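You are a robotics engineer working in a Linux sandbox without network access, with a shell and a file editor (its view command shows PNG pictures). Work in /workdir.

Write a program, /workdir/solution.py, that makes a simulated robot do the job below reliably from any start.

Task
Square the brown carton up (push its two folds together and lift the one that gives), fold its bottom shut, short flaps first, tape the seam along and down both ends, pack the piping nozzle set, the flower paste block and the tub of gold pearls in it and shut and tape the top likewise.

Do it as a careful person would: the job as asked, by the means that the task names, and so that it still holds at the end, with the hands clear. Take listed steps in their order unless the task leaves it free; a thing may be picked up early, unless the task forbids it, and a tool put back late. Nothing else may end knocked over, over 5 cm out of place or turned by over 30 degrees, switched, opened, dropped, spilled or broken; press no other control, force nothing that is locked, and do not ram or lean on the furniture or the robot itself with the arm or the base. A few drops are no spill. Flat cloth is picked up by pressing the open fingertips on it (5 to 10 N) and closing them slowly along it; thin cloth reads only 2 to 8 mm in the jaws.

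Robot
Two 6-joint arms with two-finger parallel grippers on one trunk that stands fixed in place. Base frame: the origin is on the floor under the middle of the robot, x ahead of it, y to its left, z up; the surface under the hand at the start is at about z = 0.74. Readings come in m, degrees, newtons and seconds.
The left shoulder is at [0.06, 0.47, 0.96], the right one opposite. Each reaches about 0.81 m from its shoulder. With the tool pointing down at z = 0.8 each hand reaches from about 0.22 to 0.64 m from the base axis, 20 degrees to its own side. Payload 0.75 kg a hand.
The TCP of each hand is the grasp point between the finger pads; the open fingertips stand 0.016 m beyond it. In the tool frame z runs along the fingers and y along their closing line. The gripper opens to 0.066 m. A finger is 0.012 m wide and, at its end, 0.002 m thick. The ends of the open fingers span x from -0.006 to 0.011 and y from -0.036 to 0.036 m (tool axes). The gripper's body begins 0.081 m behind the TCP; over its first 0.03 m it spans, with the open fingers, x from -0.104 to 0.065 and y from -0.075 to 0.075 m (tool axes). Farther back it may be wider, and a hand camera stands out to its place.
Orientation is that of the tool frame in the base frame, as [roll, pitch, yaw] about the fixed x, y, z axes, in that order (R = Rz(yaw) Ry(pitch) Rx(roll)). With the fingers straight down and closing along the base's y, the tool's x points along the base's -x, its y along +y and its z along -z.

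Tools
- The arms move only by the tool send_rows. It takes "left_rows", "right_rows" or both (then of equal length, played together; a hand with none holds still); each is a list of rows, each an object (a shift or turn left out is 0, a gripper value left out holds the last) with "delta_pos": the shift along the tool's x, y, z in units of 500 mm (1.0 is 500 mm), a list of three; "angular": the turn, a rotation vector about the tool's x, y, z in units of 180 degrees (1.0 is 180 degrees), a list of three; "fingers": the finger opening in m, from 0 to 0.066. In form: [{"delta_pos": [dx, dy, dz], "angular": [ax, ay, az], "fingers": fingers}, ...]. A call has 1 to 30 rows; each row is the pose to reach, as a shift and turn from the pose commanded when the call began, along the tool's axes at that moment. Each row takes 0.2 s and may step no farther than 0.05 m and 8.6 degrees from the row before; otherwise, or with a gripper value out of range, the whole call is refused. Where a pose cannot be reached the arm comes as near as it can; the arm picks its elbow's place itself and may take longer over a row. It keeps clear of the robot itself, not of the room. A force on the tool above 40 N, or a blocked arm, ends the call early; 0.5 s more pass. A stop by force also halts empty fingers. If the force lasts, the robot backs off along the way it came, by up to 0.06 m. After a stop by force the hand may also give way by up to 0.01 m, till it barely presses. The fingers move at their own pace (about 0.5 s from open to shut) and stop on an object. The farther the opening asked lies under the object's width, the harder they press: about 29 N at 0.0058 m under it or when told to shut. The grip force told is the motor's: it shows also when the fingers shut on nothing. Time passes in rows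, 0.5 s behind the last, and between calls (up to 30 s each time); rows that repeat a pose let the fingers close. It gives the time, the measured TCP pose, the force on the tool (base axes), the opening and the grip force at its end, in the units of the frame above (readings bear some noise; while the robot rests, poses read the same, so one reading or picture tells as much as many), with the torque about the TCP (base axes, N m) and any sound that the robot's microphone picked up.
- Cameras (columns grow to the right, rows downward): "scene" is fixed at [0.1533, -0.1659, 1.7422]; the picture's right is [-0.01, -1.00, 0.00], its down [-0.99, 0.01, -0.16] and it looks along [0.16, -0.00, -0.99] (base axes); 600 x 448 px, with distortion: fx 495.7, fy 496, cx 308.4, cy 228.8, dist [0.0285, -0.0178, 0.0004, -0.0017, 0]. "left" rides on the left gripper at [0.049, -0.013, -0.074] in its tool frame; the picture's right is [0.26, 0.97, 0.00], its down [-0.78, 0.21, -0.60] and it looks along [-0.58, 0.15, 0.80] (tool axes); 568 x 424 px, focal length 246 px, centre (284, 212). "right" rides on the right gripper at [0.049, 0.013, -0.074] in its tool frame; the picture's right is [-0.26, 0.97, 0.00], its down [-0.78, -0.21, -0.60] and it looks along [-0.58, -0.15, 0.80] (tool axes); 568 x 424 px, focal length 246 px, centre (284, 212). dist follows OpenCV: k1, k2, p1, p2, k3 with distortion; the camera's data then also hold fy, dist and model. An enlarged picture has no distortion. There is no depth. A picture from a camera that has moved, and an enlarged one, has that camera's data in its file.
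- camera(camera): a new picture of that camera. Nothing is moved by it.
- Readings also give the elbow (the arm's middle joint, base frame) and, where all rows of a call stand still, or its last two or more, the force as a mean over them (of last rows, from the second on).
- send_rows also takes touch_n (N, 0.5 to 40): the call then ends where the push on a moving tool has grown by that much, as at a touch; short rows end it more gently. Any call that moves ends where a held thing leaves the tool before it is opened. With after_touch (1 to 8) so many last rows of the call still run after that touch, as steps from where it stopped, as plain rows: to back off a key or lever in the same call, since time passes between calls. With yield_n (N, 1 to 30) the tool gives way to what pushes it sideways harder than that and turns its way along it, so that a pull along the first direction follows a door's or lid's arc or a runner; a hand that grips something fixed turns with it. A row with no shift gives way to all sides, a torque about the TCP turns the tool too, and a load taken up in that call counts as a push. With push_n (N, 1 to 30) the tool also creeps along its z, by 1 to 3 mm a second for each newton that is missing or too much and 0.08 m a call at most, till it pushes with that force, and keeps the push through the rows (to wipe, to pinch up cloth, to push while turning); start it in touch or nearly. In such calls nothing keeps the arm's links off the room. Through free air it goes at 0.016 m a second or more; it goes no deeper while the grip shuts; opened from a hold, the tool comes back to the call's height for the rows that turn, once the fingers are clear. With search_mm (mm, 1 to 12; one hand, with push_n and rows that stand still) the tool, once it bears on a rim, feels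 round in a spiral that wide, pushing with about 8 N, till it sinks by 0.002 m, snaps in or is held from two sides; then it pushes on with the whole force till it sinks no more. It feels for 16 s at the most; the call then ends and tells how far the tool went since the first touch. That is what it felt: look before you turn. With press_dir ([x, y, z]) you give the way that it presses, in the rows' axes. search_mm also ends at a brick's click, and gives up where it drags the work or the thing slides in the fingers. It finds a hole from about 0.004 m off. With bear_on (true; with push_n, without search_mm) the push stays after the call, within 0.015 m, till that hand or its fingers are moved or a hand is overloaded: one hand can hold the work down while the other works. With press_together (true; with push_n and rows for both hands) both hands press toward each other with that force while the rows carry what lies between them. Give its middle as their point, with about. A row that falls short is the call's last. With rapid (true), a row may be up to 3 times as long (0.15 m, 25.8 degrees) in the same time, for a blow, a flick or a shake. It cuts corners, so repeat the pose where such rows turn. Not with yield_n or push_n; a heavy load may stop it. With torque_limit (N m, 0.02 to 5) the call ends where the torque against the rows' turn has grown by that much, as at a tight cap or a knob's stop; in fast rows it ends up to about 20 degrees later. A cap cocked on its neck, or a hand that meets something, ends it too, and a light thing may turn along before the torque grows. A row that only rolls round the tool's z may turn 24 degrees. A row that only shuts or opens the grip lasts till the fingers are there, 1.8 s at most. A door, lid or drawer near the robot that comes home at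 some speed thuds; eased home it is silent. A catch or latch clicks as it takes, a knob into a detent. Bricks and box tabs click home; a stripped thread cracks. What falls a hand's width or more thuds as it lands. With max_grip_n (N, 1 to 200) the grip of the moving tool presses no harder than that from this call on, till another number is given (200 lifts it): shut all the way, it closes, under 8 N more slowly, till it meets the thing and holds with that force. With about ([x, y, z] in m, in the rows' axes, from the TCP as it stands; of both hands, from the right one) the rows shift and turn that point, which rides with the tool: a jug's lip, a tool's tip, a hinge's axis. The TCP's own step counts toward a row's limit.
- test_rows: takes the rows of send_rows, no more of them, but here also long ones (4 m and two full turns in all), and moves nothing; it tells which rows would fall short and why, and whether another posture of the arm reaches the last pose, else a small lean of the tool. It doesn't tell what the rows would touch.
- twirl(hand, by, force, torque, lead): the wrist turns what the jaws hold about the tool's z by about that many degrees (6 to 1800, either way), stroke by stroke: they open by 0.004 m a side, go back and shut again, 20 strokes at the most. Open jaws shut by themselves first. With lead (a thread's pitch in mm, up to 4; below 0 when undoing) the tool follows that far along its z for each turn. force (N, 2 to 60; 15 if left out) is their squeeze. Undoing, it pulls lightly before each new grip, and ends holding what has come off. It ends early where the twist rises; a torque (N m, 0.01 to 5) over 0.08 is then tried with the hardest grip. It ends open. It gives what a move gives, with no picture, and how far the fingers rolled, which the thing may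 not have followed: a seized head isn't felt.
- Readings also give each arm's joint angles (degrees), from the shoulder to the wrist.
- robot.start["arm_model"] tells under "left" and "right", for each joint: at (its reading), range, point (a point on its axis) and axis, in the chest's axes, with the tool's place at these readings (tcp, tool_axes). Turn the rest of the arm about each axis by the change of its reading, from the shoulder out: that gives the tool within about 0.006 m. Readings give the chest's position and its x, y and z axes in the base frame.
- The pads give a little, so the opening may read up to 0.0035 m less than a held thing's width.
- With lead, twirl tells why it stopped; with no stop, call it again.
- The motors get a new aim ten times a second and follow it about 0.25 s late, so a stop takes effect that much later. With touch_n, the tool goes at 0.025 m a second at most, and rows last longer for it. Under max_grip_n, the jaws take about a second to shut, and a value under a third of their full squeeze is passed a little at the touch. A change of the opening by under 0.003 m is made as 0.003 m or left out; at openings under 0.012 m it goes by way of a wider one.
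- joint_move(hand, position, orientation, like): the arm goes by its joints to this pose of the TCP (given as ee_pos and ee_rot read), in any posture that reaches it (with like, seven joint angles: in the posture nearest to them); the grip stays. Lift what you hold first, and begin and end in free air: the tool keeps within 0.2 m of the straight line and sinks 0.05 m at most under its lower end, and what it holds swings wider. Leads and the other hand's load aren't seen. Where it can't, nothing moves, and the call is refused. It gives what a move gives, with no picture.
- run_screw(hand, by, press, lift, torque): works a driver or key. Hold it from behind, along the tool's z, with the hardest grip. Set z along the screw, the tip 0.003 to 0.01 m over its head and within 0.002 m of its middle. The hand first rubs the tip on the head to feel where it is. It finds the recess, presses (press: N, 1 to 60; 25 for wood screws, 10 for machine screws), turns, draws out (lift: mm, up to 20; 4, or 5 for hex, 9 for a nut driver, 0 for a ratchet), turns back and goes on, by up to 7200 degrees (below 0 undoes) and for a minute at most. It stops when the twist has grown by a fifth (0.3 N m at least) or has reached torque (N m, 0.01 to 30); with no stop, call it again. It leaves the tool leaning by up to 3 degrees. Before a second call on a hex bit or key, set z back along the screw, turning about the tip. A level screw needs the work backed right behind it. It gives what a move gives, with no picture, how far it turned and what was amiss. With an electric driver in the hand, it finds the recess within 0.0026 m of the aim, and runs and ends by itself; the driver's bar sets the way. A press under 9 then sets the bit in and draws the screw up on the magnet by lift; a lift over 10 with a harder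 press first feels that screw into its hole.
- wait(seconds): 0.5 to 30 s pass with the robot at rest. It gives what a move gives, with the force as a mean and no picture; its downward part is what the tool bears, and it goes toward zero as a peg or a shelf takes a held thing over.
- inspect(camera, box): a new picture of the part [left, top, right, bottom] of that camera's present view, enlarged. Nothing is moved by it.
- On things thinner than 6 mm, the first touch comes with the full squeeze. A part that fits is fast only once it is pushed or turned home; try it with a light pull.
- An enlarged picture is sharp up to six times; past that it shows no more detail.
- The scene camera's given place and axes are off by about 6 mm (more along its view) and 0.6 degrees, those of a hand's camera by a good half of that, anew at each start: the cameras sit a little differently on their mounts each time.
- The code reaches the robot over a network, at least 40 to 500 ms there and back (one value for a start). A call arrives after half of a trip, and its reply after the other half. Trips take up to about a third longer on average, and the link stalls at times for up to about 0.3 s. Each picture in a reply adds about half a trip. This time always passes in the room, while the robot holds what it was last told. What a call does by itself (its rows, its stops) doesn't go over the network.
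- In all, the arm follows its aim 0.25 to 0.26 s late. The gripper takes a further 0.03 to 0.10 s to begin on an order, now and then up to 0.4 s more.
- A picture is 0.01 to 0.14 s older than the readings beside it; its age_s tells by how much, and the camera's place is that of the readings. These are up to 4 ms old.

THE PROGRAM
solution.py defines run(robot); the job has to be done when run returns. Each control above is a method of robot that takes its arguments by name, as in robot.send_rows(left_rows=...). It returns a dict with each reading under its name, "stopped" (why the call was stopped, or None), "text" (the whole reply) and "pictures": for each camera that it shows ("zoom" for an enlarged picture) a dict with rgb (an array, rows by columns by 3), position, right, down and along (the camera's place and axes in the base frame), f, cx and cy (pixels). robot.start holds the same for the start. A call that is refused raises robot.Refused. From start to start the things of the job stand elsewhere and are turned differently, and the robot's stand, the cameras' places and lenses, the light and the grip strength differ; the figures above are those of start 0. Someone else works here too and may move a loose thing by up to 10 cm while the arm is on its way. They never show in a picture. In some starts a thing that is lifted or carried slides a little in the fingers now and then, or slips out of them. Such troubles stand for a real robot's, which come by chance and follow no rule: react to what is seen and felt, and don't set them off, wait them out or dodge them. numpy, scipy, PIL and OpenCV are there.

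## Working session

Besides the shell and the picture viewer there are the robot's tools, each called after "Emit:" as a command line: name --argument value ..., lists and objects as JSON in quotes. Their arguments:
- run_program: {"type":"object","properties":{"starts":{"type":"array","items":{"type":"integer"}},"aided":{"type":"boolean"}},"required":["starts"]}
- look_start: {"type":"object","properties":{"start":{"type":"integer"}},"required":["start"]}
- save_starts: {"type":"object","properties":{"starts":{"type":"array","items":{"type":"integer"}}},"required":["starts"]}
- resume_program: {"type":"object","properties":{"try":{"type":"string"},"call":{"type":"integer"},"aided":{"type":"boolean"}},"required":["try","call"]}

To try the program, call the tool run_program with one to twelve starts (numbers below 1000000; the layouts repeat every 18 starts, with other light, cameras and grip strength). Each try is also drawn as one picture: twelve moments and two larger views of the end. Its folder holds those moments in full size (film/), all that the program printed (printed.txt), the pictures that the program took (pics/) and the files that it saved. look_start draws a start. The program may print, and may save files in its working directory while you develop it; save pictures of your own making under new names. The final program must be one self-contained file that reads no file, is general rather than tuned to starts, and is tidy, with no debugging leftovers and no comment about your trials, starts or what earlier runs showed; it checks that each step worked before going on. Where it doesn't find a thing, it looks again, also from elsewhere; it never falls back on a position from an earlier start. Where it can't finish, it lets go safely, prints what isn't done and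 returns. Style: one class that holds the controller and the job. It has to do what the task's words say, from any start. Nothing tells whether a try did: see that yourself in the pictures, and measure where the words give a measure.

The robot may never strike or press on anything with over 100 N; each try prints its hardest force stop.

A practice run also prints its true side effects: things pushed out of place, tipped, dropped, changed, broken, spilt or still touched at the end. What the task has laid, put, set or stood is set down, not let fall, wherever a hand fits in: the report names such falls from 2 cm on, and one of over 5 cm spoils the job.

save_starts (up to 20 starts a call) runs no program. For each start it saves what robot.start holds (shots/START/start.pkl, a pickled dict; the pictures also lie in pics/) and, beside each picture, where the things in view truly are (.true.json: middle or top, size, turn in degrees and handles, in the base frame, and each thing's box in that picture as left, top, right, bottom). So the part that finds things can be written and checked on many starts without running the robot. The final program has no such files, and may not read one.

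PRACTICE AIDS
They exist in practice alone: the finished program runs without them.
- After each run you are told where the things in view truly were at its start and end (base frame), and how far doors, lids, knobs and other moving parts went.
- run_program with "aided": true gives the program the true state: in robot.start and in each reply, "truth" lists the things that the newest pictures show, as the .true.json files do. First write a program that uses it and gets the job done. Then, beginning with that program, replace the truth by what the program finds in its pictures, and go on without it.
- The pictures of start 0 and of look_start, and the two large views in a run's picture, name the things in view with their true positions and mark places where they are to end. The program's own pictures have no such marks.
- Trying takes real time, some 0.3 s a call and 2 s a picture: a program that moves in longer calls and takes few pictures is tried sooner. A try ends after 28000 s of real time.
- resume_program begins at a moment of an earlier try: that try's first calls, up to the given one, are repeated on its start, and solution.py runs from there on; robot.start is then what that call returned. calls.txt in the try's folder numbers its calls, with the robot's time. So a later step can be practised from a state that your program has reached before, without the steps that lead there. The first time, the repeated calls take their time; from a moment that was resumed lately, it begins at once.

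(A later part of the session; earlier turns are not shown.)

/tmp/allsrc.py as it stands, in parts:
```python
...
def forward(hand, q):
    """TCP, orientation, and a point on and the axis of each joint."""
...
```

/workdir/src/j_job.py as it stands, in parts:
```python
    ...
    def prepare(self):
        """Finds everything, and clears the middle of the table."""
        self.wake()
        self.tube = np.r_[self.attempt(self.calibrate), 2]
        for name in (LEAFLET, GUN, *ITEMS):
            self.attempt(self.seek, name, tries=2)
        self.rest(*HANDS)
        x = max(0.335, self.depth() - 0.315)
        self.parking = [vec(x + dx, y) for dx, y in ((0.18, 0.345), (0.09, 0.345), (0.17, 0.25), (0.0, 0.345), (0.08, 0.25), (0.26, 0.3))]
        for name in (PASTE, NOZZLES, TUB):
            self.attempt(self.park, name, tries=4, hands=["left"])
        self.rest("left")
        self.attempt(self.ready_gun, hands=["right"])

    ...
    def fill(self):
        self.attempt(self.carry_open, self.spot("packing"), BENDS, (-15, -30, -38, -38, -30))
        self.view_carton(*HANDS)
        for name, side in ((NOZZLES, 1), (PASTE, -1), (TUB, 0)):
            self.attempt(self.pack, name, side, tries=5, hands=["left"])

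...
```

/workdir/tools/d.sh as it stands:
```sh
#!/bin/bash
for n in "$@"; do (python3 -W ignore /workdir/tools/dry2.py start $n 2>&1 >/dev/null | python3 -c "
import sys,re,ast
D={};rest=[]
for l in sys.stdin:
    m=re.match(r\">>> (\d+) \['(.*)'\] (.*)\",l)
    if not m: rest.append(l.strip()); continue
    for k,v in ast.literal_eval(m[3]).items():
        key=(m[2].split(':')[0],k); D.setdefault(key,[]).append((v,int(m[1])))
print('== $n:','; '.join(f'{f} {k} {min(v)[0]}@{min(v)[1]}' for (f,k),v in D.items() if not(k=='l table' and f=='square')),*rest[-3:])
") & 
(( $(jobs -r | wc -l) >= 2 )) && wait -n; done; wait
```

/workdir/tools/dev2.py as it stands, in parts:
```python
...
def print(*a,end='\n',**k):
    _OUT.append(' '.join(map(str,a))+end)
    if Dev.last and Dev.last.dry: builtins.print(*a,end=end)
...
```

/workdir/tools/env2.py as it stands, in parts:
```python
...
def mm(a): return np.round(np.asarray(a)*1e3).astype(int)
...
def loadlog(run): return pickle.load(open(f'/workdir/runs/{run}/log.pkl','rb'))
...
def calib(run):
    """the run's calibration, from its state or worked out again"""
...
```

Emit:
resume_program --try "072_start101" --call 443 --aided true

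```text
start 101: the program ran to its end; ended at 1452 s after 281 calls; force stops 0; side effects: none; picture: runs/073_start101/film.png
truly, at the start (base frame, m): brown carton middle [0.32, -0.1, 0.742], turned -90.0 degrees; piping nozzle set middle [0.239, 0.066, 0.76], turned -116.0 degrees; flower paste block middle [0.366, 0.084, 0.757], turned 67.0 degrees; tub of gold pearls middle [0.445, 0.105, 0.772], turned -90.0 degrees; brown carton back top flap middle [0.409, -0.25, 0.751], turned to 0.0 degrees (shut 90.0, open 0.0); brown carton front top flap middle [0.409, -0.1, 0.742], turned to 0.0 degrees (shut 90.0, open 0.0); brown carton back wall middle [0.32, -0.25, 0.751], turned to 178.0 degrees (shut 90.0, open 0.0); brown carton left top flap middle [0.405, -0.07, 0.748], turned to 0.0 degrees (shut 90.0, open 0.0); brown carton left wall middle [0.32, -0.07, 0.748], turned to 2.0 degrees (shut 90.0, open 0.0); brown carton right top flap middle [0.405, -0.28, 0.744], turned to -0.0 degrees (shut 90.0, open 0.0); brown carton right wall middle [0.32, -0.28, 0.744], turned to 2.0 degrees (shut 90.0, open 0.0); brown carton back bottom flap middle [0.231, -0.25, 0.751], turned to 0.0 degrees (shut 90.0, open 0.0); brown carton left bottom flap middle [0.235, -0.07, 0.748], turned to 0.0 degrees (shut 90.0, open 0.0); carton leaflet middle [0.64, -0.175, 0.873], turned -90.0 degrees; brown carton right bottom flap middle [0.235, -0.28, 0.744], turned to -0.0 degrees (shut 90.0, open 0.0); red tape gun middle [0.345, -0.495, 0.769], turned 10.0 degrees
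truly, at the end (base frame, m): brown carton middle [0.301, -0.21, 0.792], turned 138.0 degrees; red tape gun middle [0.35, -0.497, 0.769], turned 8.0 degrees
truly, parts that move: brown carton back top flap turns from 90 (shut) to 0 (open) degrees: 0 at the start, -28.4 to 90.3 on the way, 90.3 at the end; brown carton front top flap turns from 90 (shut) to 0 (open) degrees: 0 at the start, -28.1 to 90.3 on the way, 90.2 at the end; brown carton back wall turns from 90 (shut) to 0 (open) degrees: 178 at the start, 45 to 178 on the way, 87.8 at the end; brown carton left top flap turns from 90 (shut) to 0 (open) degrees: 0 at the start, 0 to 138.8 on the way, 90 at the end; brown carton left wall turns from 90 (shut) to 0 (open) degrees: 2 at the start, 2 to 135 on the way, 92.2 at the end; brown carton right top flap turns from 90 (shut) to 0 (open) degrees: -0 at the start, -0 to 132.1 on the way, 90 at the end; brown carton right wall turns from 90 (shut) to 0 (open) degrees: 2 at the start, 2 to 135 on the way, 92.2 at the end; brown carton back bottom flap turns from 90 (shut) to 0 (open) degrees: 0 at the start, -26.2 to 90.3 on the way, 90 at the end
```

```bash
cd /workdir; cat runs/073_start101/out.txt | grep -v "^ *[0-9]* T" | cut -c1-170 | head -60; ls runs/073_start101/film
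```

```text
tie l vh0.83 389 box [328  54] g49 err [-3 -1  2] -0.1 sh89/92 [-14   0 -14   0] s0.83 BT-14 FB90 FT-13 LB90
391 hover tub * [-7  3  0] 1.9
pack: the tub of gold pearls lies awkwardly
399 hover tub * [-6 -1  0] 2.3
  STOP 404 row 13 (left hand): the held thing left the tool; the comma
pack: stopped in row 13 (left hand): the held thing left the tool
tie l 413 hover tub * [10 31  0] 1.0
417 seek tub * [-3  2  0] 1.7
419 hover tub * [-3  2  0] 2.1
  STOP 423 row 3 (left hand): the held thing left the tool; the comman
pack: stopped in row 3 (left hand): the held thing left the tool
tie l vh0.67 433 box [328  54] g48 err [-3 -2  2] -0.4 sh89/92 [-14   0 -14   0] s0.67 BT-14 FT-13 LB90 RB90
436 hover tub * [-4  4  0] 1.7
438 hover tub * [-4  4  0] 1.7
MARK 5 448 t1054
tie r vh0.76 453 box [329  54] g48 err [-2 -1  2] -0.5 sh88/92 [-14   0 -14   0] s0.76 BT-14 FB90 FT-13 LB90
vh0.81 464 box [335 -89] g42 err [0 3 2] -0.0 sh88/92 [0 0 0 0] s0.81 BB90 BT-4 FB90 FT-3 RB90
vh0.77 471 box [337 -86] g43 err [0 4 2] 0.5 sh89/92 [0 0 0 0] s0.77 BB90 BT-4 FB90 LB90 RB90
-4/r58/d0/l4 10/r59/d0/l6 25/r59/d0/l7 39/r60/d0/l10 53/r60/d0/l13 67/r60/d0/l11 82/r57/d0/l7 97/r52/d0/l9 113/r51/d1/l9 125/r47/d1/l7 136/r47/d1/l8 136/r46/d4/l18 137/r4
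vh0.79 502 box [ 336 -155] g41 err [1 1 2] -0.3 sh87/92 [ 0 81  0  0] s0.79 BB90 FB90 FT-3 LB90 RB90 RT80
-2/r59/d0/l1 7/r59/d0/l8 15/r60/d0/l15 34/r61/d0/l12 48/r60/d-0/l11 64/r59/d-0/l7 80/r59/d0/l4 96/r56/d0/l4 112/r54/d0/l7 126/r49/d-0/l9 143/r46/d0/l9 144/r46/d1/l16 144/
-1/r58/d0/l2 10/r58/d-3/l4 20/r57/d-8/l5 31/r57/d-9/l5 41/r57/d-9/l9 54/r52/d-7/l10 68/r48/d-6/l10 85/r47/d-6/l10 92/r48/d-6/l8 536 firm sh 92.2 t 90 y 137.0 c [ 299 -209
-3/r46/d-0/l7 1/r55/d0/l12 8/r56/d0/l20 16/r56/d-0/l27 23/r50/d0/l35 35/r49/d0/l39 46/r49/d0/l36 60/r50/d0/l29 77/r48/d0/l16 94/r48/d0/l7 vh0.93 551 box [ 353 -151] g48 e
MARK 5shut 552 t1279
vh0.92 556 box [ 353 -151] g48 err [-1  3  2] 0.1 sh88/92 [90 90 90 90] s0.92 BB90 BT90 FT90 LB90 LT90 RT90
558 hover tape [-6 -2  0] 2.0
565 held [ 0. 16.  0.] [  1   1 -57] 2.0
573 felt 15 
!rip 

vh0.86 638 box [ 356 -154] g49 err [1 1 2] 0.9 sh87/92 [90 90 90 90] s0.86 BB90 BT90 FT90 LT90 RT90
640 tape l [2 2 2 3 2 3 3 3 3] [4 3 3 3 3 3 3 2]
642 tape r [3 3 3 3 3 3 3 3 3] [4 4 5 5 5 5 5 5]
vh0.84 646 box [ 355 -154] g49 err [1 1 2] 0.9 sh87/92 [90 90 90 90] s0.84 BT90 FT90 LT90 RT90
MARK 6 646 t1431
649 hover tape [-8 -3  0] 1.7
652 hover tape [-8 -2  0] 1.8
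659 hover tape [-8 -1  0] 1.8
MARK 7 659 t1448
00_0s.png
01_59s.png
02_109s.png
03_190s.png
04_302s.png
05_465s.png
06_645s.png
07_897s.png
08_1105s.png
09_1318s.png
10_1365s.png
11_1452s.png
```

View /workdir/runs/073_start101/film.png

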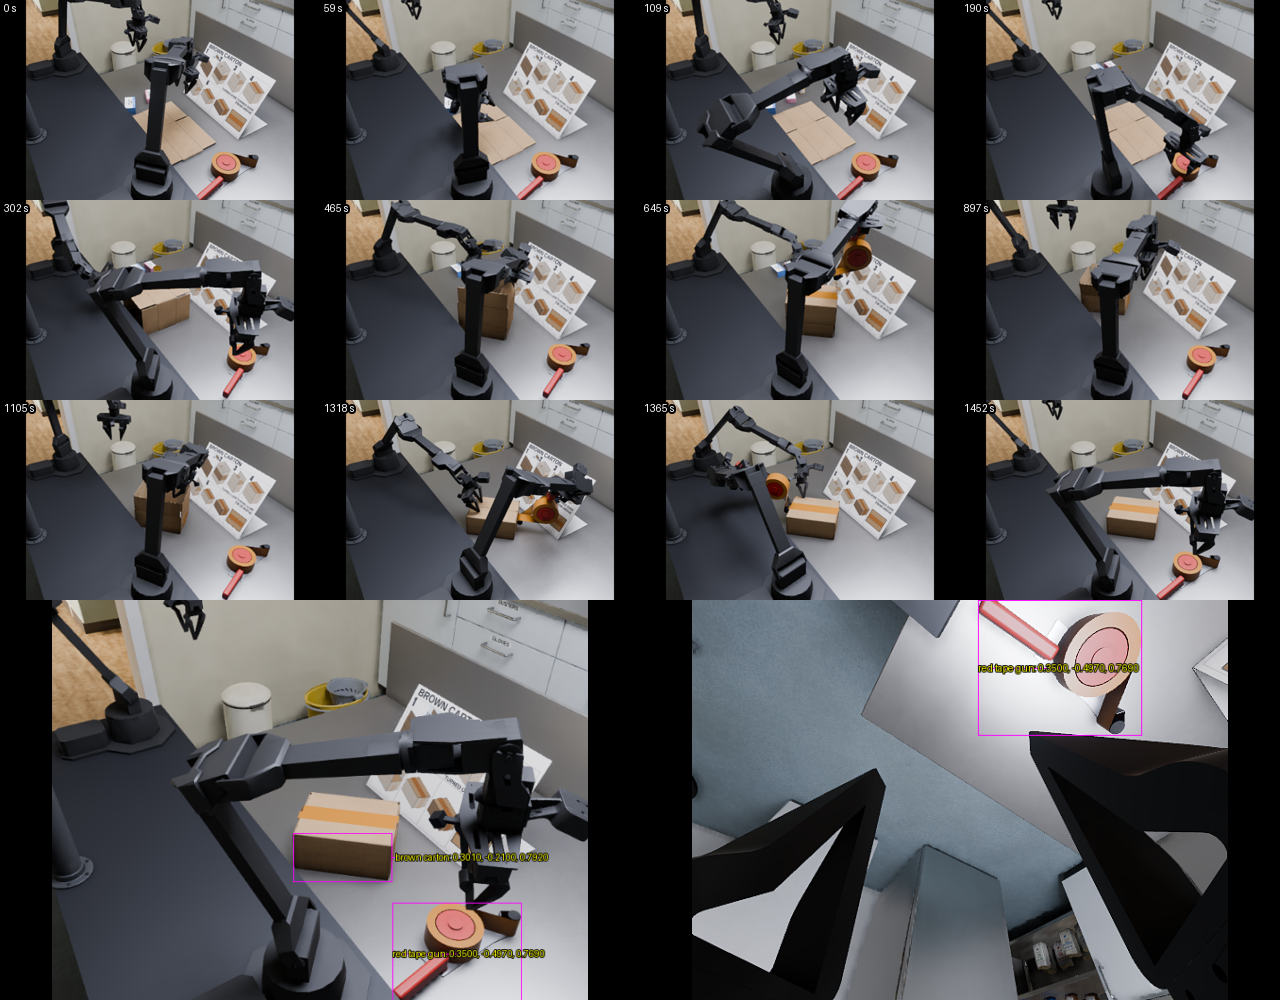

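```bash
cd /workdir && python3 - <<'E'
exec(open('/workdir/tools/env2.py').read())
L=loadlog('073_start101'); E=calib('073_start101')
for l in L:
    if 398<l[0]<447:
        if l[1]=='camera':
            print(l[0],'cam',[(t['centre'],t['yaw'],t['tilt']) for t in l[3] if 'tub' in t['name']])
        elif l[1]=='send_rows':
            r=l[3]; q=np.radians(np.delete(r['left_joint angles'],2))+E['left'][:6]; p,R=forward('left',q)[:2]
            print(l[0],r['clock'],mm(p),mm(l[4]['left'][0]),R[:,2].round(2),R[:,1].round(2),r['left_opening'],r['left_finger_force'],(r['stopped'] or '')[:40])
E
```

```text
399 cam [([0.572, 0.249, 0.764], -90.0, 89)]
400 958.2 [567 248 774] [566 248 770] [ 0.21 -0.01 -0.98] [ 0.    1.   -0.01] 0.0659 0.1 
401 959.8 [567 250 773] [566 248 770] [ 0.21 -0.   -0.98] [-0.  1. -0.] 0.0447 32.3 
402 961.4 [565 252 791] [566 248 790] [ 0.2   0.01 -0.98] [-0.    1.    0.01] 0.0447 32.9 
403 962.8 [567 249 854] [566 248 850] [ 0.21 -0.01 -0.98] [ 0.  1. -0.] 0.0447 32.6 
404 966.6 [509 249 852] [505 250 850] [ 0.02  0.2  -0.98] [-1.    0.08 -0.  ] 0.0 25.5 stopped in row 13 (left hand): the held 
405 967.4 [510 249 854] [509 249 852] [ 0.02  0.2  -0.98] [-1.    0.08 -0.01] 0.0 26.1 
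406 968.8 [510 249 854] [510 249 854] [ 0.02  0.2  -0.98] [-1.    0.08 -0.01] 0.0659 0.1 
407 969.8 [513 241 903] [509 241 893] [ 0.04  0.19 -0.98] [-1.    0.08 -0.02] 0.0659 0.0 
408 971.5 [ 508  242 1039] [ 509  241 1030] [ 0.04  0.19 -0.98] [-1.    0.08 -0.02] 0.0659 0.0 
410 976.4 [ 269  500 1078] [ 270  500 1080] [-0.    0.01 -1.  ] [-0.    1.    0.01] 0.0659 0.0 
411 980.2 [553 248 849] [555 248 849] [ 0.21 -0.   -0.98] [0.01 1.   0.  ] 0.0659 0.1 
412 981.2 [556 246 849] [555 248 849] [ 0.21 -0.   -0.98] [ 0.01  1.   -0.  ] 0.0659 0.1 
413 cam [([0.513, 0.212, 0.764], -19.0, 89)]
414 983.1 [555 246 928] [555 248 929] [ 0.21 -0.   -0.98] [ 0.01  1.   -0.  ] 0.0659 0.1 
415 986.5 [ 271  498 1080] [ 270  500 1080] [-0.    0.01 -1.  ] [0.   1.   0.01] 0.0659 0.1 
416 989.7 [ 509  271 1038] [ 511  272 1040] [ 0.15 -0.07 -0.99] [ 0.4   0.92 -0.  ] 0.0659 0.1 
417 cam [([0.513, 0.212, 0.764], -19.0, 89)]
418 995.7 [510 214 848] [510 214 850] [ 0. -0. -1.] [ 0.96 -0.28  0.  ] 0.0659 0.1 
419 cam [([0.513, 0.212, 0.764], -19.0, 89)]
420 998.6 [509 214 768] [510 214 770] [-0.  0. -1.] [ 0.96 -0.29 -0.  ] 0.0659 0.1 
421 1000.2 [509 214 768] [510 214 770] [ 0. -0. -1.] [ 0.96 -0.29  0.  ] 0.0444 32.5 
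422 1001.8 [507 215 788] [510 214 790] [-0.01  0.   -1.  ] [ 0.96 -0.29 -0.01] 0.0444 32.9 
423 1003.9 [511 213 853] [510 214 850] [ 0. -0. -1.] [ 0.96 -0.29  0.01] 0.0 26.0 stopped in row 3 (left hand): the held t
424 1004.7 [513 212 863] [511 213 853] [ 0.02 -0.01 -1.  ] [ 0.96 -0.29  0.03] 0.0 25.4 
425 1006.1 [515 211 875] [513 212 863] [ 0.04 -0.03 -1.  ] [ 0.95 -0.3   0.05] 0.0659 0.1 
426 1007.1 [512 212 912] [512 213 903] [ 0.04 -0.02 -1.  ] [ 0.95 -0.3   0.04] 0.0659 0.1 
427 1008.9 [ 510  213 1040] [ 512  213 1030] [ 0.04 -0.03 -1.  ] [ 0.95 -0.3   0.05] 0.0659 0.1 
429 1013.3 [ 268  502 1080] [ 270  500 1080] [ 0.  0. -1.] [0. 1. 0.] 0.0659 0.1 
430 1016.3 [ 260  344 1070] [ 260  344 1070] [ 0. -0. -1.] [-0.71  0.71 -0.01] 0.0659 0.1 
431 1019.9 [ 262  159 1177] [ 261  158 1180] [ 0.09 -0.14 -0.99] [0.84 0.54 0.  ] 0.0659 0.1 
432 cam [([0.492, 0.218, 0.764], -19.0, 89)]
433 1023.6 [ 258  345 1069] [ 260  344 1070] [-0.  0. -1.] [-0.71  0.7   0.  ] 0.0659 0.1 
434 1029.5 [513 232 845] [516 232 846] [-0.11 -0.36 -0.93] [ 0.96 -0.28 -0.  ] 0.0659 0.1 
435 1030.5 [516 232 847] [516 232 846] [-0.11 -0.36 -0.93] [ 0.96 -0.29  0.  ] 0.0659 0.0 
436 cam [([0.492, 0.218, 0.764], -19.0, 89)]
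437 1032.1 [494 240 846] [494 240 846] [-0.11 -0.36 -0.93] [ 0.96 -0.3  -0.  ] 0.0659 0.1 
438 cam [([0.492, 0.218, 0.764], -19.0, 89)]
439 1035.0 [486 222 770] [488 222 770] [-0.12 -0.36 -0.93] [ 0.95 -0.31 -0.01] 0.0659 0.0 
440 1036.5 [486 221 770] [488 222 770] [-0.12 -0.36 -0.93] [ 0.95 -0.31 -0.  ] 0.0447 32.9 
441 1038.2 [484 223 787] [488 222 790] [-0.13 -0.35 -0.93] [ 0.95 -0.31 -0.01] 0.0447 32.3 
442 1040.5 [487 222 970] [488 222 970] [-0.11 -0.36 -0.93] [ 0.95 -0.3   0.  ] 0.0447 33.1 
443 1043.3 [325  48 975] [323  48 977] [-0.25 -0.28 -0.93] [ 0.75 -0.67 -0.  ] 0.0447 32.5 
444 1044.3 [324  48 980] [323  48 977] [-0.25 -0.28 -0.93] [ 0.75 -0.67  0.  ] 0.0447 32.4 
445 1048.5 [316  38 790] [316  40 789] [-0.24 -0.28 -0.93] [ 0.74 -0.67  0.01] 0.0447 33.1 
446 1049.7 [318  36 787] [316  40 776] [-0.24 -0.3  -0.92] [ 0.74 -0.67  0.02] 0.0447 32.8 <string>:45: DeprecationWarning: Pickle, copy, and deepcopy support will be removed from itertools in Python 3.14.
```

```bash
cd /workdir && sed -i 's/self.attempt(self.pack, name, side, tries=5/self.attempt(self.pack, name, side, tries=8/; s/self.attempt(self.park, name, tries=4/self.attempt(self.park, name, tries=6/' src/j_job.py && python3 tools/mk2.py x/all.py && tools/d.sh 0 && rm -rf /tmp/src_ctx16 && cp -r src /tmp/src_ctx16
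```

```text
== 0: stand_up l plate 10@82; fold_short arms 15@329
```

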